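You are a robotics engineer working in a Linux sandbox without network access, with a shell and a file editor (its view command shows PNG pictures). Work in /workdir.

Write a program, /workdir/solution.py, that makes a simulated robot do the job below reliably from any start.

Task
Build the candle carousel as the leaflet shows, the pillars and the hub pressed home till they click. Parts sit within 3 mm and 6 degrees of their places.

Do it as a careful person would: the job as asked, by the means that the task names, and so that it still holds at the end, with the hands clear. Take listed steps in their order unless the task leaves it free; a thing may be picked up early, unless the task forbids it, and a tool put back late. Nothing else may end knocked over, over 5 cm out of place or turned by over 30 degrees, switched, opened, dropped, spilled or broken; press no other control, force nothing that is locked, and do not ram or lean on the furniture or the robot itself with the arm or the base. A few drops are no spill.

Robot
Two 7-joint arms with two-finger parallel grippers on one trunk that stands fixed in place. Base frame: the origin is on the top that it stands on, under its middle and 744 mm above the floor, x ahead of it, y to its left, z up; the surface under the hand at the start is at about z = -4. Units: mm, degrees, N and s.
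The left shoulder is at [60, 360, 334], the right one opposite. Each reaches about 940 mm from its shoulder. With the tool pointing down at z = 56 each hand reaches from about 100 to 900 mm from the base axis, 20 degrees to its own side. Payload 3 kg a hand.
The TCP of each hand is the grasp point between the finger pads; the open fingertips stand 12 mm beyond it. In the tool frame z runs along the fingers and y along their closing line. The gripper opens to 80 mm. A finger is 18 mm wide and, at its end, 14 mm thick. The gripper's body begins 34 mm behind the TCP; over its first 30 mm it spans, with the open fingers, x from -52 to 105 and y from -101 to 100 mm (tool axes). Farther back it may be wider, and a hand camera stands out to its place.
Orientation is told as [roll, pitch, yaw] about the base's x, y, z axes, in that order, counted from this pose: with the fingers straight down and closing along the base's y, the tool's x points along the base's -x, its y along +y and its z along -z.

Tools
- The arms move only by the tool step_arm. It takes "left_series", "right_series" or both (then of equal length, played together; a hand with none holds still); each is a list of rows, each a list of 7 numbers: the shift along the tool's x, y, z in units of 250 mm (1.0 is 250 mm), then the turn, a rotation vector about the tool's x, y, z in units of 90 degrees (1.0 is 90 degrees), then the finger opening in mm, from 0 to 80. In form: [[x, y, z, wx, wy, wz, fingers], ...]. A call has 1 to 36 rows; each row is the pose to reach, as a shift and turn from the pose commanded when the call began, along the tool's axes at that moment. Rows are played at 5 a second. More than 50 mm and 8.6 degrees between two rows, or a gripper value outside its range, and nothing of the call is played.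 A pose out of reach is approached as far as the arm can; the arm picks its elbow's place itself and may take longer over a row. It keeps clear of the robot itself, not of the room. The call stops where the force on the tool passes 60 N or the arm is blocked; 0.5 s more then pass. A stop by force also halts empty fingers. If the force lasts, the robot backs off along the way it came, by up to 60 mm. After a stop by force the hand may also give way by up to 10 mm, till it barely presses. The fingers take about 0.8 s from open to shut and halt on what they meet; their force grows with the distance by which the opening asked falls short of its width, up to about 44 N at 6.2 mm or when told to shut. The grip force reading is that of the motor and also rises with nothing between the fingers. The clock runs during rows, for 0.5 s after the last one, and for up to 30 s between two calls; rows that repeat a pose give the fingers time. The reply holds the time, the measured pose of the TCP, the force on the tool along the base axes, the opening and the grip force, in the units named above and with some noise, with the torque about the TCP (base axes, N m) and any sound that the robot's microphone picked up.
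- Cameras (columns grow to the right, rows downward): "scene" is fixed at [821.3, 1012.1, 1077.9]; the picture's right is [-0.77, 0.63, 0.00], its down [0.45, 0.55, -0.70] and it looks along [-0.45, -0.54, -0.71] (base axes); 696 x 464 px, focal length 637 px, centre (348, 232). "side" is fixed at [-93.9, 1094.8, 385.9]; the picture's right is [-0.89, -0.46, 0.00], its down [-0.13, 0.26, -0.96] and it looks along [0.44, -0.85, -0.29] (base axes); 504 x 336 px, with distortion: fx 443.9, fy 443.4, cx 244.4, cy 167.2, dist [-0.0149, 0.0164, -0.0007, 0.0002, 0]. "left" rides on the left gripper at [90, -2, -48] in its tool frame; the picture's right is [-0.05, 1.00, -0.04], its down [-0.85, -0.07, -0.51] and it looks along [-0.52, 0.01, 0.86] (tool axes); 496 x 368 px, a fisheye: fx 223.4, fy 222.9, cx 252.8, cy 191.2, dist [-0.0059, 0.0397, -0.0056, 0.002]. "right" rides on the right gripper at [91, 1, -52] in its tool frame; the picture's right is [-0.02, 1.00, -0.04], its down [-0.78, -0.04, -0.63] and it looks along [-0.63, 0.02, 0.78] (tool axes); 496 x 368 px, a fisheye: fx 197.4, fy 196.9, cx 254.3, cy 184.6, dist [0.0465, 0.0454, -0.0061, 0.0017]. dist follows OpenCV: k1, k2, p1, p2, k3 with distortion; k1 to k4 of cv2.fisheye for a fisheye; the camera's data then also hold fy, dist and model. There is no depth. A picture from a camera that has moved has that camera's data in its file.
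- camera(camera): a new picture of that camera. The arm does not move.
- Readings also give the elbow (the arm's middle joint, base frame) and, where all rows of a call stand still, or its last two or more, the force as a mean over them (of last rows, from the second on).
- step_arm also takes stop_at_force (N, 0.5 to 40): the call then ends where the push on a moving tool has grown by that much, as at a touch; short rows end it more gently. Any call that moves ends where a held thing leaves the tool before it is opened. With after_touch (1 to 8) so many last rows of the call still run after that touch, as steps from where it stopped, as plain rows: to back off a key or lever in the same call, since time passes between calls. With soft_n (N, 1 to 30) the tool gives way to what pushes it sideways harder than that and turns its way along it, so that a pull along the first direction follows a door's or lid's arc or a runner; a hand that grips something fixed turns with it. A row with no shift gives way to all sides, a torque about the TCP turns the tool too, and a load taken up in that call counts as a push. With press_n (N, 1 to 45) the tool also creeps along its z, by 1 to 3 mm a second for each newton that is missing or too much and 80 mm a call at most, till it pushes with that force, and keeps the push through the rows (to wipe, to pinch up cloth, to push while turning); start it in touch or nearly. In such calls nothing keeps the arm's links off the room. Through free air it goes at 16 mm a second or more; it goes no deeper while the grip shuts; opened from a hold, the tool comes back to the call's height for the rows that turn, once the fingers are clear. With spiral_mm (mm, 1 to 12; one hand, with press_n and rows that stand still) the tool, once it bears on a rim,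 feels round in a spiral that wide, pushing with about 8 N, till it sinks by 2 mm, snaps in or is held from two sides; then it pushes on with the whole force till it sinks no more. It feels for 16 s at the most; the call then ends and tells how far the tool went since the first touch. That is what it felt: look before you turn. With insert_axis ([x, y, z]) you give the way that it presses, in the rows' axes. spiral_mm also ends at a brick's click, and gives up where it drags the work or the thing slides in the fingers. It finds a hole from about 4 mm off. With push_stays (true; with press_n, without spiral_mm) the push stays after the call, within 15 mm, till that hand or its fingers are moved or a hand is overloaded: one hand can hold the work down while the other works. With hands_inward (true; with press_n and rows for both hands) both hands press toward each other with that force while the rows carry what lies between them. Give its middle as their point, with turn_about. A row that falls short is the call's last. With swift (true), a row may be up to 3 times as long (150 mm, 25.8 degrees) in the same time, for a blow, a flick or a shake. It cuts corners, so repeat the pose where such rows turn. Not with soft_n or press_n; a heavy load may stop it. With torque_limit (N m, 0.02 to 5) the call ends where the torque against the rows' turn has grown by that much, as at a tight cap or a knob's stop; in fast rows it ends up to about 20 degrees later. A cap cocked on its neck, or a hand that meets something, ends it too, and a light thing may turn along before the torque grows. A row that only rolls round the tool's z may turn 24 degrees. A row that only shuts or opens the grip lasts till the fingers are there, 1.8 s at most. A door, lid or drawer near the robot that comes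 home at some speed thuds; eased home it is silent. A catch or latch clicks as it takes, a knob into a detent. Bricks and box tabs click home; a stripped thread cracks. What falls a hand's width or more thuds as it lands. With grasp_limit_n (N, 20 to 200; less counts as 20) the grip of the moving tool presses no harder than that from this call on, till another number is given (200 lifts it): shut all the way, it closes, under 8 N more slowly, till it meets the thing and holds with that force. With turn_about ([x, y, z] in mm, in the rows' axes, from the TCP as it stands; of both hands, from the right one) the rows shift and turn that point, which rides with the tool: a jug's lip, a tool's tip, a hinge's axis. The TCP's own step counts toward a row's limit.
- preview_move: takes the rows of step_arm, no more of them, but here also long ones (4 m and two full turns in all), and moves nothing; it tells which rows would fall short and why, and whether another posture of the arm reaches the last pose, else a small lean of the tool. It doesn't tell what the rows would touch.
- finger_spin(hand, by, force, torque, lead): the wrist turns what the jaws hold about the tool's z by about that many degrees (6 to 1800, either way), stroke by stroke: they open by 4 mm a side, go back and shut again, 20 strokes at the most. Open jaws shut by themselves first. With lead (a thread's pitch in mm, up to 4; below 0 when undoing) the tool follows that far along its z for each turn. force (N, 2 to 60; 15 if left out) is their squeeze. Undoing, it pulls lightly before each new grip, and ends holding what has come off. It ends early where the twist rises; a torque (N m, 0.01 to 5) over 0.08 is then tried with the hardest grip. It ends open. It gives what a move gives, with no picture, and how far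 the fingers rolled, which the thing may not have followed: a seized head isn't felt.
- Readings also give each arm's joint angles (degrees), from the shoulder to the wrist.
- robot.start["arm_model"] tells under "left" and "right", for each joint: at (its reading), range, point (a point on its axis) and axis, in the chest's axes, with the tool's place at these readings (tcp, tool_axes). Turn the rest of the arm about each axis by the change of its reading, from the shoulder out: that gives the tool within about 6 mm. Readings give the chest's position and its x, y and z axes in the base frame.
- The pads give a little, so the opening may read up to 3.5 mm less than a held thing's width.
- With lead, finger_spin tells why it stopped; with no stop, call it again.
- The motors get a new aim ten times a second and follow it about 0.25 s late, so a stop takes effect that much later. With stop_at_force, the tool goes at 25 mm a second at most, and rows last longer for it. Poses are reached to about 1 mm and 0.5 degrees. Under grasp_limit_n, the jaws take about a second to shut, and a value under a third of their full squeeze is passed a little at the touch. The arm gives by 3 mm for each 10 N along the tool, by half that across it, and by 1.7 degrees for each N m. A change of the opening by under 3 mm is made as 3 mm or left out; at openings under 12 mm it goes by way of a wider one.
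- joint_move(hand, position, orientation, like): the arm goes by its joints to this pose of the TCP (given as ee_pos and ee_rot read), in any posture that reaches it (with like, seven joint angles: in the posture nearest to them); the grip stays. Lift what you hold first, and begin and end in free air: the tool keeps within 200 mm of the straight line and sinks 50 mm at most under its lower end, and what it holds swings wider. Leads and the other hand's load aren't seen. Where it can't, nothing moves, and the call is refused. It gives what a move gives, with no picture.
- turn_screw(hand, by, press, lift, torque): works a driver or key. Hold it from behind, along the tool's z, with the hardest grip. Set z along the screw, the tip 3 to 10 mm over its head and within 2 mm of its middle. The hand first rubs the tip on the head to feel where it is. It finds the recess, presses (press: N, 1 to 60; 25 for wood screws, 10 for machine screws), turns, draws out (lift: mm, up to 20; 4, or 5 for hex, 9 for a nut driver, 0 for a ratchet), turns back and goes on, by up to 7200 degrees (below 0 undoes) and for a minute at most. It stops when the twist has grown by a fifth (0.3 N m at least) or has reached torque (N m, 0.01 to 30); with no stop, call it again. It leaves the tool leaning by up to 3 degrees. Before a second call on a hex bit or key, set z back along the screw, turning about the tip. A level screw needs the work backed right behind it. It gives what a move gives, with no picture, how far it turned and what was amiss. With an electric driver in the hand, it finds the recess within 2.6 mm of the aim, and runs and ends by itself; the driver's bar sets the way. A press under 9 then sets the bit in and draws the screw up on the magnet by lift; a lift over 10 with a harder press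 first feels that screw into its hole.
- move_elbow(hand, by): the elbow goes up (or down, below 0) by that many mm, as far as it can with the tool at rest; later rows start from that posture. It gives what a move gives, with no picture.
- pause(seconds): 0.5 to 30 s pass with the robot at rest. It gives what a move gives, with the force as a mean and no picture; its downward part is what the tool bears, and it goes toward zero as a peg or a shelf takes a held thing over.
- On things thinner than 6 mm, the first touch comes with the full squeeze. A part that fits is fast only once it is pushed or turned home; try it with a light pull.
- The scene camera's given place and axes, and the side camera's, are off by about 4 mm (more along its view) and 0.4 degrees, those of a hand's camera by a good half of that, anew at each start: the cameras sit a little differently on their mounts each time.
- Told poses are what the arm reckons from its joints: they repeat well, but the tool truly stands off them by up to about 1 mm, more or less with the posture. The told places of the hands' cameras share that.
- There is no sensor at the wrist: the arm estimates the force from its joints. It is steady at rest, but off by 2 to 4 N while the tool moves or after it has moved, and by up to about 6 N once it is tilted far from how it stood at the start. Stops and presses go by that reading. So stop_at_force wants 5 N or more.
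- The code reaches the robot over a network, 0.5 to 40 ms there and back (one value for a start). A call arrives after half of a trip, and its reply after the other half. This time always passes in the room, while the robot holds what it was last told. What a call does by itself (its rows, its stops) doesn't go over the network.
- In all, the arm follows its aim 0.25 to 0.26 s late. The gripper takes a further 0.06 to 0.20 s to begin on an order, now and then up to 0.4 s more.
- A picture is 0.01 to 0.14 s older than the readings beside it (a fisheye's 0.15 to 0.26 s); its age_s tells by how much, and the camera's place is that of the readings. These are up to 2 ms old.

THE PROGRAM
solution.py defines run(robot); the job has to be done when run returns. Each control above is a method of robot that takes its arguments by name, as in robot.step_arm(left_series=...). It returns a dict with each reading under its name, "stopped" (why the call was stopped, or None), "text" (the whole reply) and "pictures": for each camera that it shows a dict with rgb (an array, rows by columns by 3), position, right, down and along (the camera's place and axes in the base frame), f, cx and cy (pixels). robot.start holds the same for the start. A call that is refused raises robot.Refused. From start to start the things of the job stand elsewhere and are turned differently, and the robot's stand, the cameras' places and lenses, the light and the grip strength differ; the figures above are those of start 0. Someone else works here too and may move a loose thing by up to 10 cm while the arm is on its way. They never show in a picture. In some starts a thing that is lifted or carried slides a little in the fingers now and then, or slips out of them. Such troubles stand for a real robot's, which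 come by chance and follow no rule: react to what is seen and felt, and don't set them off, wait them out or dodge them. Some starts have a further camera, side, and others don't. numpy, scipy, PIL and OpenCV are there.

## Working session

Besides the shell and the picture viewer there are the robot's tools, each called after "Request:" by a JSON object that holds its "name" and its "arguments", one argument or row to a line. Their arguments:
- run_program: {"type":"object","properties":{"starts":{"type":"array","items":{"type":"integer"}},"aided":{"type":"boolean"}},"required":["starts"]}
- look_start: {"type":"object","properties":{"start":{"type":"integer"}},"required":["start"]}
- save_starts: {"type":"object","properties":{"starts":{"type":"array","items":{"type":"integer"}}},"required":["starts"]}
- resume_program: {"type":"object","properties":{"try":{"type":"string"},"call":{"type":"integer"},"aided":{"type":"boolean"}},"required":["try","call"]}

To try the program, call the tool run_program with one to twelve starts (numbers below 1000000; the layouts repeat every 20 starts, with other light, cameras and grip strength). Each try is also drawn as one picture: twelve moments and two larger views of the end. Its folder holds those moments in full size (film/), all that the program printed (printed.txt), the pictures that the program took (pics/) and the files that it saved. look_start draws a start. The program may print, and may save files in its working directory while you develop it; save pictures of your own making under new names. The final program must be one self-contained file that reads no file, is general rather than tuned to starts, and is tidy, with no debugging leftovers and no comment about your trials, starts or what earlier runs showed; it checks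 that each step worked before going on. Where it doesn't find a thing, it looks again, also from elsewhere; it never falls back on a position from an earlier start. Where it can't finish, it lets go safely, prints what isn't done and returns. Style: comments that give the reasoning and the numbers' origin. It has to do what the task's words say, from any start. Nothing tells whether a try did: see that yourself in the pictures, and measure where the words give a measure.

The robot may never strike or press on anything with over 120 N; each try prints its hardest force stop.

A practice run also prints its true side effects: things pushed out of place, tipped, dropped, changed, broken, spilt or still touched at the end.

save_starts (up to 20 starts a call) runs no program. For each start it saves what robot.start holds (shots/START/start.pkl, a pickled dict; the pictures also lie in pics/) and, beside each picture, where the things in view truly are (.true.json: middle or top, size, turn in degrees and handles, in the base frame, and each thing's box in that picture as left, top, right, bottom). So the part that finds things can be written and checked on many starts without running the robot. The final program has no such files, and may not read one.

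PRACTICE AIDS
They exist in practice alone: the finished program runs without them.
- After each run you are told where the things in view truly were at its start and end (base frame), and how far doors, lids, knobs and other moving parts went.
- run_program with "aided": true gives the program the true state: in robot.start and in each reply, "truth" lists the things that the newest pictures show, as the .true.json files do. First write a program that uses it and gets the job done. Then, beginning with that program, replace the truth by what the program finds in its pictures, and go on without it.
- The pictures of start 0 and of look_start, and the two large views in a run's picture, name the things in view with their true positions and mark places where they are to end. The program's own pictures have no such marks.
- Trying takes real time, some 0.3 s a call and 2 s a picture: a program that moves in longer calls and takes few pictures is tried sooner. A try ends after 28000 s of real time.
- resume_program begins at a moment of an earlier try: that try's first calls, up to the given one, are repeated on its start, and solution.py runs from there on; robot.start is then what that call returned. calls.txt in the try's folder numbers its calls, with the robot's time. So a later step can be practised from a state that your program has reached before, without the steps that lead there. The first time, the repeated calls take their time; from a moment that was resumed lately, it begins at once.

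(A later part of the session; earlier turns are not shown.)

Request:
{"name": "resume_program", "arguments": {
  "try": "036_start21",
  "call": 913,
  "aided": true
}}

```text
start 21: the program ran to its end; ended at 1082 s after 2 calls; force stops 0; side effects: cc vane0 is still touched; cc vane5 is still touched; cc tray right was pushed out of place; cc vane3 does not stay where it was left; cc candle2 does not stay where it was left; cc pillar1 does not stay where it was left; picture: runs/037_start21/film.png
truly, at the start (base frame, mm): carousel base middle [349.0, 31.0, 19.0], turned -66.0 degrees; spindle middle [457.0, 291.0, 104.0], turned -97.0 degrees; carousel disc middle [264.0, 338.0, 18.0], turned 39.0 degrees; fir tree middle [228.0, 449.0, 31.0], turned 107.0 degrees; toadstool middle [274.0, 480.0, 24.0], turned 171.0 degrees; wooden bell middle [250.0, 515.0, 25.0], turned -97.0 degrees; three-armed crown middle [386.0, -227.0, 23.0], turned -99.0 degrees; vane middle [189.0, -323.0, 25.0], turned -99.0 degrees; vane middle [236.0, -330.0, 25.0], turned -99.0 degrees; vane middle [283.0, -337.0, 25.0], turned -99.0 degrees; vane middle [330.0, -344.0, 25.0], turned -99.0 degrees; vane middle [377.0, -351.0, 25.0], turned -99.0 degrees; vane middle [424.0, -359.0, 25.0], turned -99.0 degrees; small red candle middle [380.0, 440.0, 36.0], turned -65.0 degrees; small red candle middle [349.0, 406.0, 36.0], turned -52.0 degrees; small red candle middle [357.0, 325.0, 36.0], turned 5.0 degrees
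truly, at the end (base frame, mm): carousel base middle [151.0, 151.0, 46.0], turned 51.0 degrees; spindle middle [104.0, 116.0, 200.0], turned 103.0 degrees; carousel disc middle [130.0, 135.0, 152.0], turned -55.0 degrees; fir tree middle [93.0, 112.0, 148.0], turned -81.0 degrees; toadstool middle [148.0, 113.0, 170.0], turned 122.0 degrees; wooden bell middle [118.0, 162.0, 172.0], turned -67.0 degrees; three-armed crown middle [86.0, 123.0, 209.0], turned 136.0 degrees; vane middle [388.0, 83.0, 373.0], turned 52.0 degrees; vane middle [88.0, 106.0, 337.0], turned 41.0 degrees; vane middle [101.0, 47.0, 321.0], turned -27.0 degrees; vane middle [-5.0, 96.0, 284.0], turned 158.0 degrees; vane middle [32.0, 130.0, 318.0], turned 107.0 degrees; vane middle [10.0, 40.0, 268.0], turned -140.0 degrees; small red candle middle [73.0, 121.0, 52.0], turned -23.0 degrees; small red candle middle [199.0, 94.0, 83.0], turned -66.0 degrees; small red candle middle [151.0, 214.0, 98.0], turned 74.0 degrees
None 1081.7 [42.3, -0.6, 11.8, 109.7, -1.3, 79.3, 2.3]
after [('carousel', [151.0, 151.0, 46.0], 21), ('spindle', [104.0, 116.0, 200.0], 34)]
```

```bash
cd /workdir && python3 - <<'E'
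import pickle,numpy as np
np.set_printoptions(suppress=True,precision=0,linewidth=200)
R=pickle.load(open('/tmp/jm.pkl','rb'))
dev=np.array([np.abs(r[4]-r[5]).max() for r in R]); print(np.percentile(dev,[50,90,99,100]).tolist())
for i in np.argsort(-dev)[:10]:
    r=R[i]; print(r[0],r[1],round(r[2],1),r[3],r[5],r[4]-r[5])
E
cat > solution.py <<'E'
import numpy as np
def run(robot):
    def show(tag):
        r=robot.camera(camera='scene'); print(tag,[(t['name'][:8],t['centre'],t['tilt']) for t in r['truth'][:2]])
    r=robot.joint_move(**{'hand': 'right', 'position': [371.0198163039258+12, 61.18033476347546+16, 384.68701246256137], 'orientation': [-0.19211706253335026, 9.955172777263098, 53.04274691908318], 'like': [53.60224997475569, 3, 0.0023264808436618267, 106, -0.10000443429821715, 81.07030782019834, 0.5686116512135939]})
    print(r.get('heard'),r['clock'],r['right_joint angles']); show('after')
E
```

```text
[0.9682347409993719, 5.027801675340844, 13.762566464644598, 24.995563444475007]
29 496 2.3 [ -0.  -5.  -0. 153.   0.  32.  -1.] [ 48.  -0.   0. 135.  -0.  45.  42.] [-25.  -0.  25.   0.   0.  -0.  -0.]
21 822 2.4 [ 52.  -7.   5. 124.  -1.  64. -56.] [  -3.    1.   -1.  144.    5.   35. -105.] [ 23.   0. -23.  -0.   0.   0.  -0.]
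22 925 2.3 [  2.  -6.  -8. 166.  28.  24.  58.] [ 50.   1.  -0. 107.   3.  81.  10.] [-20.   0.  21.  -0.  -1.   0.   0.]
29 613 2.3 [ 42.  -6.   4. 126.   7.  84.  14.] [ -9.  -1.  -2. 157.   5.  24.  81.] [ 19.  -0. -19.   0.  -0.   0.   0.]
23 339 3.0 [ 15. -14.   5. 163. -29.  40. -53.] [ 40.   0.  -2. 140.  22.  52.  44.] [-18.   0.  18.  -0.  -0.   0.   0.]
24 422 2.3 [ 66.  12.   5. 109. -17.  73. -42.] [ 17.  -1.   0. 140.  -0.  40. -30.] [ 17.  -0. -17.   0.  -1.  -0.   1.]
22 495 1.8 [  7.  -4.  -1. 150.   0.  34.  -6.] [ 40.  -2.  -0. 136.   0.  47.   1.] [-16.  -0.  17.   0.   1.  -0.  -1.]
23 795 3.6 [ 56. -15.   2. 134.   0.  61. -78.] [-18.   2.  -1. 162.   4.  19.  43.] [ 16.   0. -15.   0.   2.  -0.  -1.]
21 172 2.2 [ 15.  -4.   2. 140.  72.  82.  44.] [ 43.   1.   1. 126.  12.  99.   1.] [-15.   0.  15.  -0.  -0.   0.   0.]
27 959 2.6 [  7. -10.  -4. 151.   0.  40. -37.] [-38.   1.  -1. 162.   3.  19.  40.] [ 15.   0. -15.   0.   2.  -0.  -1.]
```

Request:
{"name": "resume_program", "arguments": {
  "try": "036_start21",
  "call": 913,
  "aided": true
}}

```text
start 21: the program ran to its end; ended at 1082 s after 2 calls; force stops 0; side effects: cc vane0 is still touched; cc tray right was pushed out of place; picture: runs/038_start21/film.png
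truly, at the start (base frame, mm): carousel base middle [349.0, 31.0, 19.0], turned -66.0 degrees; spindle middle [457.0, 291.0, 104.0], turned -97.0 degrees; carousel disc middle [264.0, 338.0, 18.0], turned 39.0 degrees; fir tree middle [228.0, 449.0, 31.0], turned 107.0 degrees; toadstool middle [274.0, 480.0, 24.0], turned 171.0 degrees; wooden bell middle [250.0, 515.0, 25.0], turned -97.0 degrees; three-armed crown middle [386.0, -227.0, 23.0], turned -99.0 degrees; vane middle [189.0, -323.0, 25.0], turned -99.0 degrees; vane middle [236.0, -330.0, 25.0], turned -99.0 degrees; vane middle [283.0, -337.0, 25.0], turned -99.0 degrees; vane middle [330.0, -344.0, 25.0], turned -99.0 degrees; vane middle [377.0, -351.0, 25.0], turned -99.0 degrees; vane middle [424.0, -359.0, 25.0], turned -99.0 degrees; small red candle middle [380.0, 440.0, 36.0], turned -65.0 degrees; small red candle middle [349.0, 406.0, 36.0], turned -52.0 degrees; small red candle middle [357.0, 325.0, 36.0], turned 5.0 degrees
truly, at the end (base frame, mm): carousel base middle [326.0, 79.0, 19.0], turned -31.0 degrees; spindle middle [349.0, 17.0, 75.0], turned -20.0 degrees; carousel disc middle [366.0, 65.0, 69.0], turned -10.0 degrees; fir tree middle [154.0, -174.0, 14.0], turned -14.0 degrees; toadstool middle [402.0, 10.0, 22.0], turned -156.0 degrees; wooden bell middle [308.0, 50.0, 28.0], turned 0.0 degrees; three-armed crown middle [357.0, -5.0, 68.0], turned -22.0 degrees; vane middle [399.0, 97.0, 371.0], turned 54.0 degrees; vane middle [336.0, -122.0, 42.0], turned -29.0 degrees; vane middle [335.0, -111.0, 146.0], turned -11.0 degrees; vane middle [364.0, -125.0, 92.0], turned -20.0 degrees; vane middle [275.0, -95.0, 144.0], turned 157.0 degrees; small red candle middle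 [290.0, 145.0, 53.0], turned -102.0 degrees; small red candle middle [287.0, 14.0, 53.0], turned -147.0 degrees; small red candle middle [403.0, 78.0, 53.0], turned -10.0 degrees; pillar middle [361.0, 18.0, 105.0], turned 51.0 degrees
thud, thud, thud, thud 1081.9 [40.6, 3.3, 13.6, 105.1, -1.7, 80.8, 1.7]
after [('carousel', [326.0, 79.0, 19.0], 0), ('spindle', [349.0, 17.0, 75.0], 82)]
```

```bash
cd /workdir && cat > dev/x_leg.py <<'E'
def real_run(robot):
    b=Builder(robot); a=b.arm; a.read(robot.start); f=a.joints; l=vec(53.6,0,0,108.9,0,81,0.6)
    for s in (0.3,0.45,0.6,0.7,0.8,0.9):
        a.swing(f+s*(l-f)); r=robot.camera(camera='scene')
        D('!!',s,a.pose[:3,3].round(),a.joints.round(),[(t['name'][:8],t['centre'],t['tilt']) for t in r['truth'][:1]],[(t['centre']) for t in r['truth'] if t['name']=='vane'][:2])
E
python3 dev/build.py resume=036_start21:912 extra=dev/x_leg.py
```

```text
2450 lines
```

Request:
{"name": "resume_program", "arguments": {
  "try": "036_start21",
  "call": 913,
  "aided": true
}}

```text
start 21: the program ran to its end; ended at 1086 s after 12 calls; force stops 0; side effects: cc vane0 is still touched; cc tray right was pushed out of place; picture: runs/039_start21/film.png
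truly, at the start (base frame, mm): carousel base middle [349.0, 31.0, 19.0], turned -66.0 degrees; spindle middle [457.0, 291.0, 104.0], turned -97.0 degrees; carousel disc middle [264.0, 338.0, 18.0], turned 39.0 degrees; fir tree middle [228.0, 449.0, 31.0], turned 107.0 degrees; toadstool middle [274.0, 480.0, 24.0], turned 171.0 degrees; wooden bell middle [250.0, 515.0, 25.0], turned -97.0 degrees; three-armed crown middle [386.0, -227.0, 23.0], turned -99.0 degrees; vane middle [189.0, -323.0, 25.0], turned -99.0 degrees; vane middle [236.0, -330.0, 25.0], turned -99.0 degrees; vane middle [283.0, -337.0, 25.0], turned -99.0 degrees; vane middle [330.0, -344.0, 25.0], turned -99.0 degrees; vane middle [377.0, -351.0, 25.0], turned -99.0 degrees; vane middle [424.0, -359.0, 25.0], turned -99.0 degrees; small red candle middle [380.0, 440.0, 36.0], turned -65.0 degrees; small red candle middle [349.0, 406.0, 36.0], turned -52.0 degrees; small red candle middle [357.0, 325.0, 36.0], turned 5.0 degrees
truly, at the end (base frame, mm): carousel base middle [275.0, 52.0, 45.0], turned -46.0 degrees; carousel disc middle [249.0, 45.0, 152.0], turned -79.0 degrees; fir tree middle [207.0, 36.0, 148.0], turned -103.0 degrees; three-armed crown middle [223.0, 42.0, 220.0], turned 49.0 degrees; vane middle [425.0, 34.0, 344.0], turned 40.0 degrees; vane middle [165.0, -55.0, 293.0], turned -80.0 degrees; vane middle [116.0, -28.0, 269.0], turned -140.0 degrees; vane middle [195.0, 38.0, 337.0], turned 39.0 degrees; vane middle [204.0, -23.0, 327.0], turned -30.0 degrees; vane middle [143.0, 65.0, 312.0], turned 102.0 degrees; small red candle middle [244.0, 121.0, 78.0], turned -114.0 degrees; small red candle middle [334.0, 27.0, 100.0], turned -26.0 degrees; pillar middle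 [181.0, 61.0, 105.0], turned -162.0 degrees; pillar middle [291.0, 91.0, 148.0], turned 132.0 degrees; vane hub middle [164.0, 9.0, 289.0], turned -28.0 degrees; green vane tray middle [301.0, 81.0, 312.0], turned 41.0 degrees
```

```bash
cd /workdir && dev/pp.sh 039_start21 0 9999 220
```

```text
[914 1080s] !! 0.3 [ 457. -285. 213.] [ 11. -11. -3. 150. 12. 47. 40.] [('carousel', [348.0, 34.0, 19.0], 0)] [[475.0, -300.0, 198.0], [286.0, 40.0, 245.0]]
[916 1082s] !! 0.45 [ 472. -210. 247.] [ 17. -9. 1. 141. 11. 54. 30.] [('carousel', [346.0, 37.0, 19.0], 0)] [[494.0, -217.0, 232.0], [309.0, -12.0, 244.0]]
[918 1083s] !! 0.6 [ 468. -132. 283.] [ 28. -6. -1. 132. 7. 62. 23.] [('carousel', [338.0, 38.0, 37.0], 14)] [[492.0, -132.0, 268.0], [241.0, -6.0, 245.0]]
[920 1084s] !! 0.7 [455. -79. 308.] [ 31. -5. 2. 127. 5. 66. 18.] [('carousel', [302.0, 47.0, 41.0], 18)] [[478.0, -73.0, 294.0], [203.0, -19.0, 254.0]]
[922 1085s] !! 0.8 [435. -28. 334.] [ 35. -4. 6. 121. 4. 71. 11.] [('carousel', [281.0, 46.0, 42.0], 19)] [[456.0, -17.0, 319.0], [182.0, -38.0, 270.0]]
[924 1086s] !! 0.9 [406. 18. 359.] [ 38. -2. 9. 115. 2. 75. 6.] [('carousel', [275.0, 52.0, 45.0], 21)] [[425.0, 34.0, 344.0], [165.0, -55.0, 293.0]]
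[924 1086s] RETURNED
 
```

```bash
cd /workdir && cat > dev/t41.py <<'E'
import pickle,glob,re,sys,os,collections,numpy as np
R=collections.defaultdict(list)
for d in sorted(glob.glob('/workdir/runs/0[2-9]*')):
    if not os.path.exists(d+'/log.pkl'): continue
    txt=open(d+'/printed.txt').read()
    ms=list(re.finditer(r'\[(\d+) \d+s\] PICK (vane|pillar|candle|spindle) (\w+) .*tilt (-?\d+)',txt))
    if not ms: continue
    log=pickle.load(open(d+'/log.pkl','rb'))
    last=int(re.findall(r'\[(\d+) \d+s\]',txt)[-1]); n0=last-(len(log)-1)
    for m in ms:
        n=int(m[1])-n0; h=m[3]
        for k in range(n+1,min(n+20,len(log)-2)):
            nm,a,o=log[k]
            if nm=='step_arm' and a.get(h+'_series') and a[h+'_series'][0][6]==0 and isinstance(o,dict) and h+'_ee_pos' in log[k+1][2]:
                p=next(log[j][2] for j in range(k-1,-1,-1) if h+'_ee_pos' in log[j][2]); u=log[k+1][2]
                R[m[2]].append((u[h+'_wrist_force'][2]-p[h+'_wrist_force'][2],np.linalg.norm(np.subtract(u[h+'_ft_torque'],p[h+'_ft_torque'])),np.linalg.norm(np.subtract(o[h+'_ft_torque'],p[h+'_ft_torque'])),d[14:],k+n0)); break
for k,v in R.items():
    a=np.array([x[:3] for x in v]); print(k,len(v),'dF',np.percentile(a[:,0],[0,2,10,50,90]).round(1),'dT',np.percentile(a[:,1],[50,90,98,100]).round(2),'dT shut',np.percentile(a[:,2],[50,90,98,100]).round(2))
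    print('  ',[(round(x[0],1),round(float(x[1]),2),round(float(x[2]),2),x[3],x[4]) for x in sorted(v)[:4]])
E
python3 dev/t41.py; python3 - <<'E'
import pickle
L=pickle.load(open('/workdir/runs/036_start21/log.pkl','rb'))
for n in (908,910,911,912,913): o=L[n][2]; print(n,o['right_ee_rot'],o['right_ft_torque'],o['right_gripper_force'])
E
```

```text
candle 92 dF [-3.5 -2.8 -1.9 -0.8  0.6] dT [0.22 0.39 0.48 0.5 ] dT shut [0.03 0.12 0.2  0.35]
   [(-3.5, 0.48, 0.03, '033_start6', 373), (-2.9, 0.39, 0.04, '021_start9', 333), (-2.8, 0.19, 0.06, '026_start16', 299), (-2.7, 0.19, 0.01, '021_start0', 409)]
spindle 41 dF [-5.4 -4.2 -2.4 -1.1  0. ] dT [0.2  0.34 0.43 0.5 ] dT shut [0.02 0.05 0.14 0.19]
   [(-5.4, 0.21, 0.06, '033_start7', 78), (-3.9, 0.37, 0.02, '021_start8', 113), (-3.3, 0.2, 0.02, '036_start7', 79), (-2.7, 0.09, 0.03, '033_start6', 74)]
pillar 88 dF [-3.7 -3.2 -2.2 -1.2  0.1] dT [0.21 0.4  0.52 0.58] dT shut [0.03 0.13 0.17 0.27]
   [(-3.7, 0.27, 0.05, '021_start8', 489), (-3.4, 0.16, 0.05, '036_start23', 415), (-3.1, 0.14, 0.03, '036_start23', 452), (-3.0, 0.44, 0.01, '026_start18', 544)]
vane 162 dF [-11.5  -5.2  -2.6  -1.    0.8] dT [0.24 0.43 0.59 0.66] dT shut [0.05 0.16 0.25 0.28]
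   [(-11.5, 0.59, 0.13, '021_start9', 910), (-11.4, 0.48, 0.05, '021_start10', 822), (-8.4, 0.66, 0.2, '021_start9', 888), (-5.5, 0.54, 0.09, '036_start21', 911)]
908 [0.4, 12.3, -83.8] [0.01, -0.15, 0.13] 0.1
910 [0.3, 12.3, -83.8] [0.16, -0.12, 0.14] 0.0
911 [0.7, 11.9, -83.7] [0.08, -0.15, 0.14] 61.9
912 [0.7, 12.2, -83.6] [-0.04, 0.13, -0.3] 61.7
913 [0.7, 12.2, -83.6] [-0.06, 0.25, 0.09] 62.1
```

```bash
cd /workdir && python3 dev/calls.py 021_start9 right 887 892 | cut -c1-150; python3 dev/calls.py 021_start9 right 909 914 | cut -c1-150; python3 dev/calls.py 021_start10 right 821 826 | cut -c1-150; cat > dev/x_leg.py <<'E'
def real_run(robot):
    b=Builder(robot); a=b.arm; a.read(robot.start); th=a.held; way=th.pose[:3,2]; th.attach(None); a.opening=28; T=a.pose
    def rep(tag):
        r=robot.camera(camera='right'); D('!!',tag,(a.pose-T)[:3,3].round(1),a.force,[(t['name'][:8],t['centre'],t['tilt'],t['yaw']) for t in r['truth'] if 'vane' in t['name'] and t['centre'][1]<-200])
    a.grip(0); rep('shut')
    for k in range(3):
        a.line(shifted(a.pose,way*10),50); rep('up')
E
python3 dev/build.py resume=036_start21:912 extra=dev/x_leg.py
```

```text
887 step_ 264.2 -412.5 37.2 F 2.2 -2.4 4.6 w 28.4 q -29 16 -10 164 59 54 0 [0.7, 0.1, 0.5]
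888 step_ 264.5 -412.1 37.4 F 2.8 -3.3 7.8 w 10.0 q -29 16 -10 164 59 54 0 [0.0, 0.0, 0.0]
889 step_ 263.8 -413.1 66.0 F 3.6 -1.1 -3.8 w 10.0 q -29 8 -12 166 53 57 7 [22.3, 0.0, -20.1]
890 step_ 276.6 -418.1 226.9 F 2.3 -0.4 -3.6 w 10.0 q -34 -30 -14 169 33 79 37 [125.4, 10.2, -100.3]
891 joint 258.5 -472.3 87.2 F 2.5 0.5 -0.9 w 10.0 q -41 5 -10 162 39 61 12 
892 step_ 264.2 -411.8 67.3 F 2.7 -1.1 -2.8 w 10.0 q -36 7 -5 167 53 56 7 [23.1, -0.7, 59.3]
909 step_ 265.7 -404.8 35.8 F 2.5 -2.8 6.5 w 28.0 q -36 13 0 166 60 48 2 [-0.0, 0.2, -0.3]
910 step_ 265.8 -404.6 35.8 F 1.8 -2.6 5.9 w 10.2 q -35 13 0 166 60 48 2 [0.0, 0.0, 0.0]
911 step_ 266.0 -403.8 64.9 F 2.1 -0.2 -5.0 w 10.2 q -35 5 -1 169 55 52 8 [22.2, -0.1, -20.2]
912 step_ 294.1 -410.6 225.3 F 3.1 -0.8 -3.8 w 10.0 q -38 -30 -3 168 38 77 36 [118.5, 26.3, -108.7]
913 joint 256.3 -476.4 90.1 F 2.5 -0.5 -1.8 w 10.0 q -42 5 -11 162 39 62 11 
914 step_ 265.9 -404.1 66.0 F 2.2 -2.3 -2.0 w 10.0 q -34 5 -3 169 55 52 8 [25.7, -0.3, 72.0]
821 step_ 264.5 -394.2 46.3 F 0.9 -1.6 7.7 w 28.2 q -29 12 -3 165 49 51 3 [-0.6, 0.3, -0.2]
822 step_ 264.4 -394.0 46.2 F 0.4 -1.3 9.9 w 10.2 q -29 12 -3 165 49 51 4 [0.0, 0.0, 0.0]
823 step_ 264.0 -393.0 74.3 F 0.7 2.3 -3.7 w 10.2 q -29 4 -4 167 44 56 9 [22.3, -0.0, -20.1]
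824 step_ 263.3 -393.7 194.5 F 0.6 1.3 -4.2 w 10.2 q -32 -25 -6 170 31 76 27 [90.9, -2.0, -78.4]
825 joint 336.5 -275.9 240.1 F -2.6 -1.3 -3.2 w 10.1 q 22 -15 -2 148 -5 82 -10  the right upper arm leant on something, up to 9 N
826 joint 277.0 28.7 344.1 F -2.3 2.8 -5.3 w 10.1 q 70 -5 7 127 -39 87 -48  heard: thud
2452 lines
```

Request:
{"name": "resume_program", "arguments": {
  "try": "036_start21",
  "call": 910,
  "aided": true
}}

```text
start 21: the program ran to its end; ended at 1079 s after 8 calls; force stops 0; side effects: cc vane0 is still touched; cc tray right was pushed out of place; picture: runs/040_start21/film.png
truly, at the start (base frame, mm): carousel base middle [349.0, 31.0, 19.0], turned -66.0 degrees; spindle middle [457.0, 291.0, 104.0], turned -97.0 degrees; carousel disc middle [264.0, 338.0, 18.0], turned 39.0 degrees; fir tree middle [228.0, 449.0, 31.0], turned 107.0 degrees; toadstool middle [274.0, 480.0, 24.0], turned 171.0 degrees; wooden bell middle [250.0, 515.0, 25.0], turned -97.0 degrees; three-armed crown middle [386.0, -227.0, 23.0], turned -99.0 degrees; vane middle [189.0, -323.0, 25.0], turned -99.0 degrees; vane middle [236.0, -330.0, 25.0], turned -99.0 degrees; vane middle [283.0, -337.0, 25.0], turned -99.0 degrees; vane middle [330.0, -344.0, 25.0], turned -99.0 degrees; vane middle [377.0, -351.0, 25.0], turned -99.0 degrees; vane middle [424.0, -359.0, 25.0], turned -99.0 degrees; small red candle middle [380.0, 440.0, 36.0], turned -65.0 degrees; small red candle middle [349.0, 406.0, 36.0], turned -52.0 degrees; small red candle middle [357.0, 325.0, 36.0], turned 5.0 degrees
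truly, at the end (base frame, mm): carousel base middle [349.0, 33.0, 19.0], turned -66.0 degrees; spindle middle [349.0, 33.0, 120.0], turned -128.0 degrees; carousel disc middle [349.0, 33.0, 62.0], turned 176.0 degrees; fir tree middle [352.0, 66.0, 81.0], turned 144.0 degrees; toadstool middle [319.0, 18.0, 75.0], turned -8.0 degrees; wooden bell middle [377.0, 14.0, 76.0], turned 162.0 degrees; three-armed crown middle [366.0, 40.0, 188.0], turned 23.0 degrees; vane middle [379.0, -434.0, 55.0], turned -84.0 degrees; vane middle [288.0, 40.0, 245.0], turned 173.0 degrees; vane middle [325.0, 89.0, 245.0], turned 113.0 degrees; vane middle [373.0, -24.0, 245.0], turned -67.0 degrees; vane middle [312.0, -17.0, 245.0], turned -127.0 degrees; vane middle [410.0, 25.0, 245.0], turned -7.0 degrees; small red candle middle [358.0, 108.0, 53.0], turned -138.0 degrees; small red candle middle [280.0, 2.0, 53.0], turned 177.0 degrees; small red candle middle [411.0, -12.0, 52.0], turned -45.0 degrees
```

```bash
cd /workdir && dev/pp.sh 040_start21 0 9999 220
```

```text
[914 1076s] !! shut [0. 0.2 0.2] [0.1 1. 1.2] [('vane', [379.0, -432.0, 25.0], 2, -84.0)]
[916 1077s] !! up [ 0.3 -0.6 10.1] [-1. 0.5 -1. ] [('vane', [379.0, -433.0, 35.0], 2, -84.0)]
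[918 1078s] !! up [ 0.1 -1.3 19.8] [-2.7 0. 0.3] [('vane', [379.0, -433.0, 45.0], 2, -84.0)]
[920 1079s] !! up [ 0.2 -1.3 30.5] [-0.6 1. -1.4] [('vane', [379.0, -434.0, 55.0], 2, -84.0)]
[920 1079s] RETURNED
 
```

```bash
cd /workdir/dev && python3 - <<'E'
from ed import *
sub('g_world','''    def sight_mounted(self''','''    def rack_has_risen(self, thing, start, before, after):
        """Whether a part that was lifted from start jams in its rack, whose picture then has moved with it."""
        top = grid(range(-40, 41, 2), range(-40, 41, 2), [RACK_TOP]) + (*start[:2, 3], self.table)
        free, looks = True, []
        for view, T, points in ((before, start, top), (after, thing.pose, top),
                                (after, thing.pose, apply(thing.pose @ inverse(start), top))):
            free &= np.isinf(view.cast(thing.shape, T, points)[0]) & np.isinf(view.cast(view.hand, view.tool, points)[0])
            looks.append(View.sample(view.tint, view.pixels(points)))
        stayed, risen = (norm(look - looks[0])[free].sum() for look in looks[1:])
        self.ratio = risen / stayed, free.sum()  # DEV
        return risen < 0.8 * stayed

    def sight_mounted(self''')
E
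cd .. && cat > dev/x_leg.py <<'E'
def real_run(robot):
    b=Builder(robot); w=b.world; rng=np.random.default_rng(1)
    seats=next(filter(None,map(b.open_seats,STEPS))); m=b.next_pick(seats); st=m.pick; a=b.arm=st.arm; th=st.subject
    a.grip(28); a.travel(st.posture); views=[a.look()]; b.sight(th,views)
    for k in range(48):
        v=k%4
        a.move(th.pose@st.grasp,40); views=views[:1]+[a.look()]; b.sight(th,views[-1:] if k else views); a.settle(th.pose@st.grasp@pose(rng.normal(size=3)*0.5*(k>0),turn(rng.normal(size=3)*0.7*(k>0)))); T=a.pose; F=a.force; S=th.pose
        a.grip(0,grasp_limit_n=20 if v==3 else 200); th.attach(a); a.known_width=a.width
        a.line(shifted(T,(UP if v==2 else S[:3,2])*30),20 if v==1 else 50); dF=a.force-F
        r=w.rack_has_risen(th,S,views[-1],a.look())
        D('!!',v,r,np.round(w.ratio,2),round(dF[2],1),[(t['centre'],t['tilt']) for t in REC.truth if 'tray' in t['name']])
        b.enter(a,shifted(S,UP*27),shifted(S,-UP)); th.attach(None); a.grip(28)
E
python3 dev/build.py resume=036_start21:899 extra=dev/x_leg.py
```

```text
2469 lines
```

Request:
{"name": "resume_program", "arguments": {
  "try": "036_start21",
  "call": 899,
  "aided": true
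}}

```text
start 21: the program ran to its end; ended at 1504 s after 451 calls; force stops 0; side effects: cc tray right was pushed out of place; the hand isn't clear of cc vane0; picture: runs/041_start21/film.png
truly, at the start (base frame, mm): carousel base middle [349.0, 31.0, 19.0], turned -66.0 degrees; spindle middle [457.0, 291.0, 104.0], turned -97.0 degrees; carousel disc middle [264.0, 338.0, 18.0], turned 39.0 degrees; fir tree middle [228.0, 449.0, 31.0], turned 107.0 degrees; toadstool middle [274.0, 480.0, 24.0], turned 171.0 degrees; wooden bell middle [250.0, 515.0, 25.0], turned -97.0 degrees; three-armed crown middle [386.0, -227.0, 23.0], turned -99.0 degrees; vane middle [189.0, -323.0, 25.0], turned -99.0 degrees; vane middle [236.0, -330.0, 25.0], turned -99.0 degrees; vane middle [283.0, -337.0, 25.0], turned -99.0 degrees; vane middle [330.0, -344.0, 25.0], turned -99.0 degrees; vane middle [377.0, -351.0, 25.0], turned -99.0 degrees; vane middle [424.0, -359.0, 25.0], turned -99.0 degrees; small red candle middle [380.0, 440.0, 36.0], turned -65.0 degrees; small red candle middle [349.0, 406.0, 36.0], turned -52.0 degrees; small red candle middle [357.0, 325.0, 36.0], turned 5.0 degrees
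truly, at the end (base frame, mm): carousel base middle [349.0, 33.0, 19.0], turned -66.0 degrees; spindle middle [349.0, 33.0, 120.0], turned -128.0 degrees; carousel disc middle [349.0, 33.0, 62.0], turned 176.0 degrees; fir tree middle [352.0, 66.0, 81.0], turned 144.0 degrees; toadstool middle [319.0, 18.0, 75.0], turned -8.0 degrees; wooden bell middle [377.0, 14.0, 76.0], turned 162.0 degrees; three-armed crown middle [366.0, 40.0, 188.0], turned 23.0 degrees; vane middle [371.0, -435.0, 25.0], turned -84.0 degrees; vane middle [288.0, 40.0, 245.0], turned 173.0 degrees; vane middle [325.0, 89.0, 245.0], turned 113.0 degrees; vane middle [373.0, -24.0, 245.0], turned -67.0 degrees; vane middle [312.0, -17.0, 245.0], turned -127.0 degrees; vane middle [410.0, 25.0, 245.0], turned -7.0 degrees; small red candle middle [358.0, 108.0, 53.0], turned -138.0 degrees; small red candle middle [280.0, 2.0, 53.0], turned 177.0 degrees; small red candle middle [411.0, -12.0, 52.0], turned -45.0 degrees
```

```bash
cd /workdir && grep '!!\|Fail\|Error' runs/041_start21/printed.txt | sed 's/^[^!]*!! //; s/  */ /g' | cut -c1-100 | paste -sd';'
```

```text
0 False [ 1.82 1146. ] -0.9 [];1 False [ 3.11 1138. ] -0.4 [];2 False [ 3.08 1144. ] 0.2 [];3 False [ 2.57 1156. ] -3.1 [];0 False [ 2.54 1160. ] -1.5 [];1 False [ 2.05 1169. ] 0.8 [];2 False [ 2.6 1148. ] -1.7 [];3 False [ 2.1 1151. ] -0.5 [];0 False [ 3. 1168.] -1.6 [];1 False [ 2.29 1164. ] 0.7 [];2 False [ 2.49 1156. ] -0.4 [];3 False [ 2.75 1161. ] -0.5 [];0 False [ 2.19 1164. ] -0.2 [];1 False [ 2.98 1140. ] -2.8 [];2 False [ 2.1 1146. ] -2.8 [];3 False [ 3.09 1149. ] 0.1 [];0 False [ 2.77 1179. ] -2.3 [];1 False [ 2.91 1149. ] -0.1 [];2 False [ 2.8 1145. ] -1.6 [];3 False [ 1.97 1155. ] -3.4 [];0 False [ 2.17 1156. ] 0.1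 [];1 False [ 2.05 1162. ] 1.1 [];2 False [ 3.24 1155. ] -1.3 [];3 False [ 2.73 1158. ] -1.5 [];0 False [ 2.31 1165. ] -2.1 [];1 False [ 2.63 1168. ] -1.4 [];2 False [ 1.89 1173. ] -0.8 []; raise Failed(f"the {thing.kind} does not show where it should be");<run_path>.Failed: the vane does not show where it should be
```

```bash
cd /workdir/dev && python3 - <<'E'
from ed import *
sub('k_build','''        """Comes down on a thing, with a look from above and one from its side, and shuts the fingers on it."""''',
'''        """Comes down on a thing, with a look from above, and shuts the fingers on it; returns the last view."""''')
sub('k_build','''            arm.move(above)
            raise

    def pick(self, stand, grip):
        arm, giver, thing = stand.arm, stand.arm.other, stand.subject
        self.take_hold(stand, grip)
''','''            arm.move(above)
            raise
        return views[-1]

    def pick(self, stand, grip):
        arm, giver, thing = stand.arm, stand.arm.other, stand.subject
        before = self.take_hold(stand, grip)
''')
sub('k_build','''        else:
            arm.move(shifted(arm.pose, way_out * (30 if thing.kind in RACKED else 8)), 50)
''','''        elif thing.kind in RACKED:
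            arm.move(shifted(arm.pose, way_out * 30), 25)
            if way_out is not UP and self.world.rack_has_risen(thing, self.source.pose, before, arm.look()):
                self.put_back()
                raise Failed("it jammed in its hole")
        else:
            arm.move(shifted(arm.pose, way_out * 8), 50)
''')
sub('g_world','''        self.ratio = risen / stayed, free.sum()  # DEV
        return risen < 0.8 * stayed''','''        self.ratio = risen / stayed, free.sum()  # DEV
        return risen < stayed''')
sub('/workdir/dev/hooks.py','class Pk(','''@wrapm(World,'rack_has_risen')
def _(old,s,thing,*a):
    r=old(s,thing,*a); D('  rack',thing.kind,np.round(getattr(s,'ratio',0),2)); return r
class Pk(''')
E
cat > t42.py <<'E'
from snapl import load
import pickle
G,b=load('036_start21',912); globals().update({k:v for k,v in G.items() if k!='print'})
L=pickle.load(open('/workdir/runs/036_start21/log.pkl','rb')); a=b.arm
A=View(a.camera,L[909][2]['pictures']['right'],28.3); B=View(a.camera,L[917][2]['pictures']['right'],10.3); a.read(L[916][2])
print(b.world.rack_has_risen.__closure__[-1].cell_contents(b.world,a.held,b.source.pose,A,B),b.world.ratio)
E
OMP_NUM_THREADS=1 python3 t42.py 2>&1 | tail -3; cd ..; dev/pp.sh 036_start25 0 99 200 | grep -v adopt | tail -12; dev/pp.sh 036_start7 75 205 200 | grep -v feel | tail -28
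```

```text
True (np.float32(0.24843472), np.int64(1163))
[28 35s] search tree {} [[328.0, 305.0, -0.0]] 0.5s
[28 35s] search candle {} [[395.0, 294.0, 0.0], [375.0, 177.0, 1.0], [391.0, 249.0, 1.0]] 0.8s
[28 35s] search toadstool {} [] 2.2s
[28 35s] search bell {} [[245.0, 371.0, -0.0]] 0.7s
[28 35s] search block {} [[471.0, 150.0, 2.0], [390.0, 199.0, 1.0]] 2.2s
[28 35s] search spindle {} [[472.0, 151.0, 2.0]] 2.5s
[28 35s] search tray {} [[325.0, -375.0, -4.0]] 0.3s
[54 86s] search toadstool {} [] 2.9s
[82 122s] search toadstool {} [] 3.6s
[84 130s] !! Not done: only 0 of 1 were found: toadstool; not mounted: spindle, disc, toadstool, bell, tree, candle, candle, candle, pillar, pillar, pillar, crown, hub, vane, vane, vane, vane, vane, v
[84 130s] RETURNED
 
[99 144s] check spindle agr 0.81 n 69 in seat [-0.3 -0.3 0. ] lean 1.5 yaw -39.8 |  [ 2.2 1.4 -0.7] foot 20.0 tilt 2 yaw -125.0
[99 144s] sight spindle agr 0.81 n 69 d [-0. -0.4 0. ] rot [-1.2 1. 20.2] in seat [-0.3 -0.3 0. ] lean 1.6 yaw -39.8 |  [ 0.9 -0.6 -0.7] foot 20.0 tilt 2 yaw -125.0
[102 152s] PICK disc right [225. 180. 38.] yaw 60 tilt 0 cost 0.2 q [ 73. 26. 0. 124. 0. 31. 13.] cpu 28
[108 162s] sight disc agr 0.90 n 435 d [ 0.2 0.2 -0.6] rot [-0.1 0.1 -0.2] |  [ 0.2 -0.4 -1.3] foot 4.0 tilt 0 yaw -114.0
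[112 167s] sight disc agr 0.93 n 883 d [ 0.1 0.1 -0.2] rot [-0. 0. 0.1] |  [ 0.1 -0.5 -1.1] foot 4.0 tilt 0 yaw -114.0
[118 172s] width 15.6 exp 16.0
[118 172s] PLACE disc right [ 371. -134. 68.] yaw 34 tilt -0 cost 0.0 q [ 36. 4. 0. 159. -0. 17. 2.] cpu 29
[123 181s] held disc agr 0.97 n 410 tcp [-0.1 0.7 0. ] rot [-0.1 0.1 -0.4] foot [-0. 0.8 0. ] w 15.6 |  [ 0.6 -0.1 -1.4] foot 60.0 tilt 0 yaw -140.0
[126 183s] held disc agr 0.97 n 407 tcp [0. 0. 0.] rot [ 0. -0. -0.] foot [-0. 0. 0.] w 15.6 |  [-0.1 -0.4 -1.1] foot 44.0 tilt 0 yaw -141.0
[133 189s] check disc agr 0.98 n 451 in seat [0.4 0.4 0.6] lean 0.2 yaw -179.9 |  [-0.2 1. -0.3] foot 37.0 tilt 0 yaw -141.0
[133 189s] PICK disc right [ 372. -135. 63.] yaw -87 tilt 71 cost 2.8 q [ 10. 13. 0. 155. 93. 70. 12.] cpu 30
[140 198s] sight disc agr 0.93 n 186 d [ 0.1 -0.1 0.7] rot [0.1 0. 0.2] in seat [0.4 0.6 0.6] lean 0.1 yaw 179.9 |  [-0.2 1.1 -0.9] foot 37.0 tilt 0 yaw -141.0
[144 202s] sight disc agr 0.94 n 512 d [ 0.2 -0.1 -0.7] rot [-0.2 -0.1 0. ] in seat [ 0.7 0.9 -0.3] lean 0.1 yaw 179.9 |  [-0.4 1.1 -0.2] foot 37.0 tilt 0 yaw -141.0
[150 207s] width 14.8 exp 16.0
[150 207s] PLACE disc right [397. -70. 75.] yaw 94 tilt 71 cost 13.5 q [ 58. 21. -0. 109. -37. 112. -29.] cpu 31
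[156 216s] held disc agr 0.86 n 341 tcp [-0.2 -0.2 -1.4] rot [-12.4 -1.5 4.3] foot [-0.5 -0.2 -2.1] w 14.8 |  [ 0.2 -0.8 -0.3] foot 247.0 tilt 1 yaw 26.0
[164 226s] sight spindle agr 0.69 n 57 d [-0.2 0.3 0. ] rot [-0.1 0. 0.2] in seat [-0.2 0. 0. ] lean 1.7 yaw -39.5 |  [ 1. -1.6 -1.2] foot 20.0 tilt 2 yaw -125.0
[164 226s] !! disc: a close look calls for another plan
[176 244s] !! disc: it was put down, as this grip leads nowhere
[176 244s] PICK disc right [ 372. -135. 64.] yaw -86 tilt 71 cost 2.9 q [ 10. 13. 0. 155. 93. 70. 12.] cpu 33
[180 247s] sight disc agr 0.91 n 183 d [-0.6 -0.3 0.3] rot [0.1 0.4 0.1] in seat [-0.2 0.7 0.2] lean 0.1 yaw -179.9 |  [ 0.3 0.7 -0.7] foot 37.0 tilt 0 yaw -140.0
[184 252s] sight disc agr 0.94 n 515 d [ 0.1 0. -0.1] rot [-0.1 -0. -0.1] in seat [-0.1 0.9 -0.1] lean 0.1 yaw -179.9 |  [ 0.3 0.7 -0.6] foot 37.0 tilt 0 yaw -140.0
[189 256s] width 15.2 exp 16.0
[189 256s] PLACE disc right [397. -71. 75.] yaw 93 tilt 71 cost 13.6 q [ 58. 21. -0. 109. -36. 112. -29.] cpu 34
[195 266s] held disc agr 0.86 n 345 tcp [-0.2 -0.1 -1.1] rot [-11.7 -1.3 4.5] foot [-0.4 -0.4 -1.7] w 15.2 |  [ 0.1 -1. -0.7] foot 247.0 tilt 1 yaw 27.0
[203 274s] sight spindle agr 0.69 n 57 d [-0.1 0.1 0.1] rot [ 0. -0.2 0. ] in seat [-0.2 0.2 0.1] lean 1.6 yaw -39.5 |  [ 1.1 -1.5 -1.5] foot 20.0 tilt 2 yaw -125.0
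[203 274s] !! disc: a close look calls for another plan
 
```

```bash
cd /workdir/dev && python3 - <<'E'
from ed import *
sub('k_build','''        if kind == "disc":  # on the tray the hand can't get low enough for the side grip
            raised = things[0].seat or (things[0].parent and self.source.grip is SIDE_GRIP)
            return plan_move(world, arms, things, *((goals, [SIDE_GRIP]) if raised else (stages, GRIPS[kind])))
''','''        if kind == "disc":
            if not (things[0].seat or (things[0].parent and self.source.grip is SIDE_GRIP)):
                return plan_move(world, arms, things, stages, GRIPS[kind])  # on the tray it lies too low for that grip
            if (move := plan_move(world, arms, things, goals, [SIDE_GRIP])).cost < 35:
                return move
            goals[0].period = 6  # it spins freely, so the turn that the leaflet shows is only the first choice
            return plan_move(world, arms, things, goals, [SIDE_GRIP])
''')
sub('k_build','''        self.sight_held(views[0])
        if thing.kind in ASIDE''','''        self.sight_held(views[0])
        if thing.kind in ("disc", "hub"):  # they spin freely, so the hand keeps its turn however they have rolled
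            spun = upright((0, 0, 0), bearing((stand.grasp @ thing.local)[:3, 0]))
        if thing.kind in ASIDE''')
E
cd ..; dev/pp.sh 036_start7 281 345 200 | head -22;  cd dev; cat > t43.py <<'E'
from lab import *
from replay import replay
G=replay('036_start25',28); globals().update({k:v for k,v in G.items() if k not in('__name__','print')})
import gc
b=G['BUILDER']; w=b.world; views=sorted([o for o in gc.get_objects() if type(o) is G['View']],key=lambda v:v.n)
if not views:
    L=pickle.load(open('/workdir/runs/036_start25/log.pkl','rb'))
    views=[View(b.arms[a['camera']=='right'].camera,o['pictures'][a['camera']],80) for nm,a,o in L[:29] if nm=='camera']
S=w.sight_loose('toadstool',views,pose((251,288,w.table+4.8))); print(S.agreement,S.count,S.pose[:3,3],[a.camera.gains for a in b.arms])
P=likely_places(w.shapes['toadstool'],views,w.stances('toadstool'),*TABLE); print([i for i,T in enumerate(P) if norm(T[:2,3]-(251,288))<12],len(P))
for l in S.lines: print(l.view.n,{list(PAINT)[p]:(int((l.paint==p).sum()),l.trust[l.paint==p].mean().round(2)) for p in set(l.paint)})
save([overlay(l.view,[(l,S.pose)],300) for l in S.lines],'/workdir/v/a.png')
E
rm -f ../v/a.png; OMP_NUM_THREADS=1 python3 t43.py 2>&1 | tail; grep -n "PAINT" -A16 ../src/d_solid.py | head -40
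```

```text
[281 364s] sight spindle agr 0.71 n 57 d [-0.1 -0. 0.1] rot [-0. -0. -0.] in seat [-0.3 0.3 0.4] lean 1.6 yaw -39.5 |  [ 1.2 -1.6 -1.9] foot 20.0 tilt 2 yaw -125.0
[281 364s] !! disc: a close look calls for another plan
[290 377s] feel miss [ 0.2 -0.1 7.1] dF [ 1.1 -1.1 1.7]
[296 382s] feel miss [0.2 0.9 6.8] dF [0.4 0.6 1. ]
[302 388s] feel miss [-0.2 0.1 6.8] dF [0.2 1.2 0.8]
[308 394s] feel miss [-0.1 -0. 6.8] dF [ 0.7 -0.6 1.2]
[314 399s] feel miss [-0.2 0.1 6.8] dF [0.7 1.1 1.1]
[320 405s] feel miss [-0.3 0.4 6.6] dF [ 0. -0.2 1. ]
[326 410s] feel miss [-0.2 0. 6.6] dF [0.6 0.2 1.3]
[327 411s] !! disc: it found no way in
[333 417s] feel miss [0.3 0.2 6.5] dF [-0.9 -0.1 1. ]
[339 422s] feel miss [ 0.4 -0.1 6.8] dF [1.3 2.1 2.1]
[342 426s] feel miss [-0.3 0.2 6.5] dF [-0.6 -1.4 0.8]
[345 429s] feel miss [-0. -0.1 6.5] dF [0.5 2.6 2.1]
 
0.8076923076923077 23 [251.78 288.09   1.04] [array([0.96, 1.  , 1.  ]), array([1.02, 1.  , 1.02])]
[5] 200
25 {'red': (13, np.float64(1.0)), 'wood': (8, np.float64(0.93)), 'white': (2, np.float64(0.8))}
8:PAINTS = {
9-    "red": (-6, 25, 0.4, 3),
10-    "wood": (-61, 15, 0.2, 0.55),
11-    "brass": (-68, 16, 0.4, 3),
12-    "yellow": (-78, 11, 0.5, 3),
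13-    "orange": (-55, 15, 0.35, 1.1),
14-    "green": (-138, 13, 0.35, 3),
15-    "tray": (-172, 14, 0.15, 0.6),
16-    "brown": (-28, 20, 0.15, 0.55),
17-    "print": (-40, 35, 0.15, 3),
18-    "steel": (0, 180, 1e-3, 0.35),
19-    "white": (0, 180, 1e-3, 0.13),
20-    "dark": (0, 180, 1e-3, 3),
21-}
22:PAINT = {name: index for index, name in enumerate(PAINTS)}
23:PAINT_TABLE = np.array(list(PAINTS.values()))
24-
25-
26-def turned(paint, profile, at=(0, 0)):
27-    """Cone frustums about an upright axis, from (radius, height) pairs that rise."""
28:    return [("cone", (at[0], at[1], r0, z0, r1, z1, PAINT[paint]))
29-            for (r0, z0), (r1, z1) in zip(profile, profile[1:]) if z1 > z0]
30-
31-
32-def rod(paint, radius, z0, z1, at=(0, 0)):
33-    return turned(paint, [(radius, z0), (radius, z1)], at)
34-
35-
36-def hull(paint, corners):
37:    return [("hull", (np.array(corners, float), PAINT[paint]))]
38-
39-
40-def box(paint, xs, ys, zs, frame=np.eye(4)):
41-    return hull(paint, apply(frame, [(x, y, z) for x in xs for y in ys for z in zs]))
42-
43-
44-def spread(a, b, spacing):
45-    """Points between a and b, the ends left out, and the line's direction at each."""
46-    count = max(1, int(round(norm(b - a) / spacing)))
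47-    return a + np.outer((np.arange(count) + 0.5) / count, b - a), np.tile(unit(b - a), (count, 1))
```

View /workdir/v/a.png

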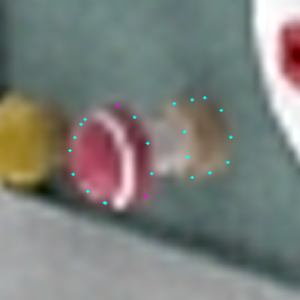

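```bash
cd /workdir/dev && sed -i 's/^if not views:/if 1:/' t43.py && cat >> t43.py <<'E'
for l in S.lines:
    t=View.sample(l.view.tint,l.view.pixels(apply(S.pose,(l.points-1.5*l.outward)[l.paint==0]))); print(np.degrees(np.arctan2(t[:,1],t[:,0])).round()[::3],np.hypot(t[:,0],t[:,1]).round(2)[::3])
E
rm -f ../v/a.png; OMP_NUM_THREADS=1 python3 t43.py 2>&1 | tail; python3 calls.py 036_start7 right 281 292 | cut -c1-130; grep -n "^\[\(281\|327\|415\)" ../runs/036_start7/printed.txt | cut -c1-150 | grep -v sight
```

```text
0.7809422918023888 56 [251.15 288.69   0.11] [array([0.96, 1.  , 1.  ]), array([1.02, 1.  , 1.02])]
[0] 200
11 {'red': (5, np.float64(0.84)), 'wood': (7, np.float64(0.37))}
8 {'red': (5, np.float64(0.79)), 'wood': (7, np.float64(0.86))}
5 {'red': (15, np.float64(0.95)), 'wood': (13, np.float64(0.72)), 'white': (4, np.float64(0.97))}
[10.  7.] [0.54 0.34]
[7. 9.] [0.32 0.33]
[12. 12. 11.  8.  9.] [0.73 0.81 0.43 0.43 0.39]
281 step_ 396.4 -71.0 276.0 F -2.5 -0.8 -0.8 w 14.8 q 55 21 4 109 -37 113 -28 [17.1, -94.8, 52.0]
282 step_ 396.4 -71.7 315.7 F -0.8 -0.4 -0.2 w 14.8 q 55 18 4 108 -38 116 -30 [37.7, -0.4, -13.0]
283 joint 288.5 -111.9 270.9 F 1.7 0.2 1.1 w 14.8 q 40 -4 -6 135 21 94 8 
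284 joint 370.4 -136.0 313.2 F 2.4 -0.9 0.3 w 14.8 q 10 -26 0 162 80 72 47 
285 step_ 370.1 -136.1 113.8 F 2.3 -0.2 1.0 w 14.8 q 10 13 0 156 92 70 12 [-188.9, -1.3, 65.2]
286 step_ 369.7 -136.0 74.8 F 1.1 0.9 -0.3 w 14.8 q 10 25 -1 144 75 75 11 [-36.3, -0.6, 13.5]
287 step_ 369.4 -134.0 74.9 F 0.8 0.9 0.1 w 14.8 q 11 25 -1 144 76 74 11 [0.4, 0.4, 0.7]
288 step_ 369.8 -135.2 74.9 F 0.9 1.0 -0.4 w 14.8 q 10 25 -1 144 75 74 11 [-0.3, -0.1, -1.2]
289 step_ 369.9 -135.1 69.2 F 2.8 0.2 1.6 w 14.8 q 10 26 -1 144 76 74 11 [-12.2, 0.0, 4.0] stopped in row 5 (right hand): the forc
290 step_ 369.9 -135.3 69.1 F 2.0 -0.1 1.3 w 14.8 q 10 27 -1 143 75 75 10 [-6.8, -0.2, 2.2] stopped in row 2 (right hand): the for
291 step_ 369.9 -136.7 75.1 F 1.5 -0.4 0.4 w 14.8 q 10 25 -1 144 75 75 11 [5.3, -0.2, -2.9]
292 step_ 370.7 -136.5 75.2 F 2.1 -0.5 0.5 w 14.8 q 10 26 -1 144 76 75 11 [-0.0, 0.4, 0.1]
113:[281 364s] !! disc: a close look calls for another plan
135:[327 411s] !! disc: it found no way in
189:[415 497s] !! disc: it was put down, as this grip leads nowhere
190:[415 497s] PICK disc right [ 370. -135.   68.] yaw -85 tilt 71 cost 2.7 q [ 10.  12.   0. 155.  91.  70.  13.] cpu 40
```

View /workdir/v/a.png

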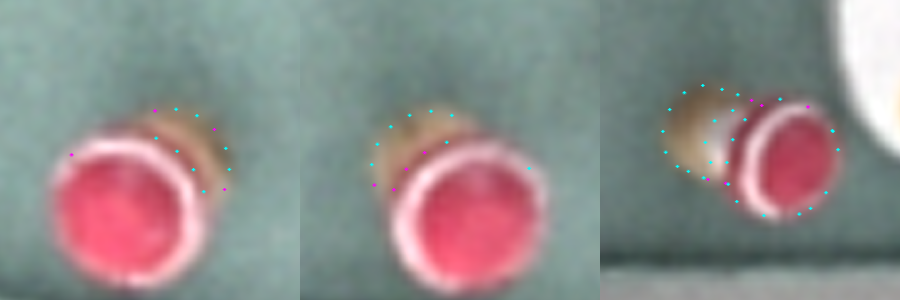

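```bash
cd /workdir/dev && cat >> t43.py <<'E'
sh=w.shapes['toadstool']; print(P[0][:3,3],w.is_free(sh,P[0]),[(t.kind,t.pose[:3,3].round()) for t in w.things if norm(t.middle[:2]-(251,288))<90])
S=w.sight_loose('toadstool',views,P[0]); print(S.agreement,S.count,S.pose[:3,3])
S=w.sight_loose('toadstool',views,S.pose); print(S.agreement,S.count,S.pose[:3,3])
E
OMP_NUM_THREADS=1 python3 t43.py 2>&1 | tail -3; grep "search pillar" ../runs/036_start25/printed.txt
```

```text
[260.   282.     1.05] True [('tree', array([328., 305.,  -0.])), ('bell', array([245., 371.,  -0.]))]
0.21099151948637065 54 [257.51 280.31   0.95]
0.7217562051446147 56 [251.56 287.5    1.07]
[28 35s]   search pillar {} [[481.0, 248.0, 2.0], [486.0, 297.0, 2.0], [490.0, 345.0, 2.0]] 1.8s
```

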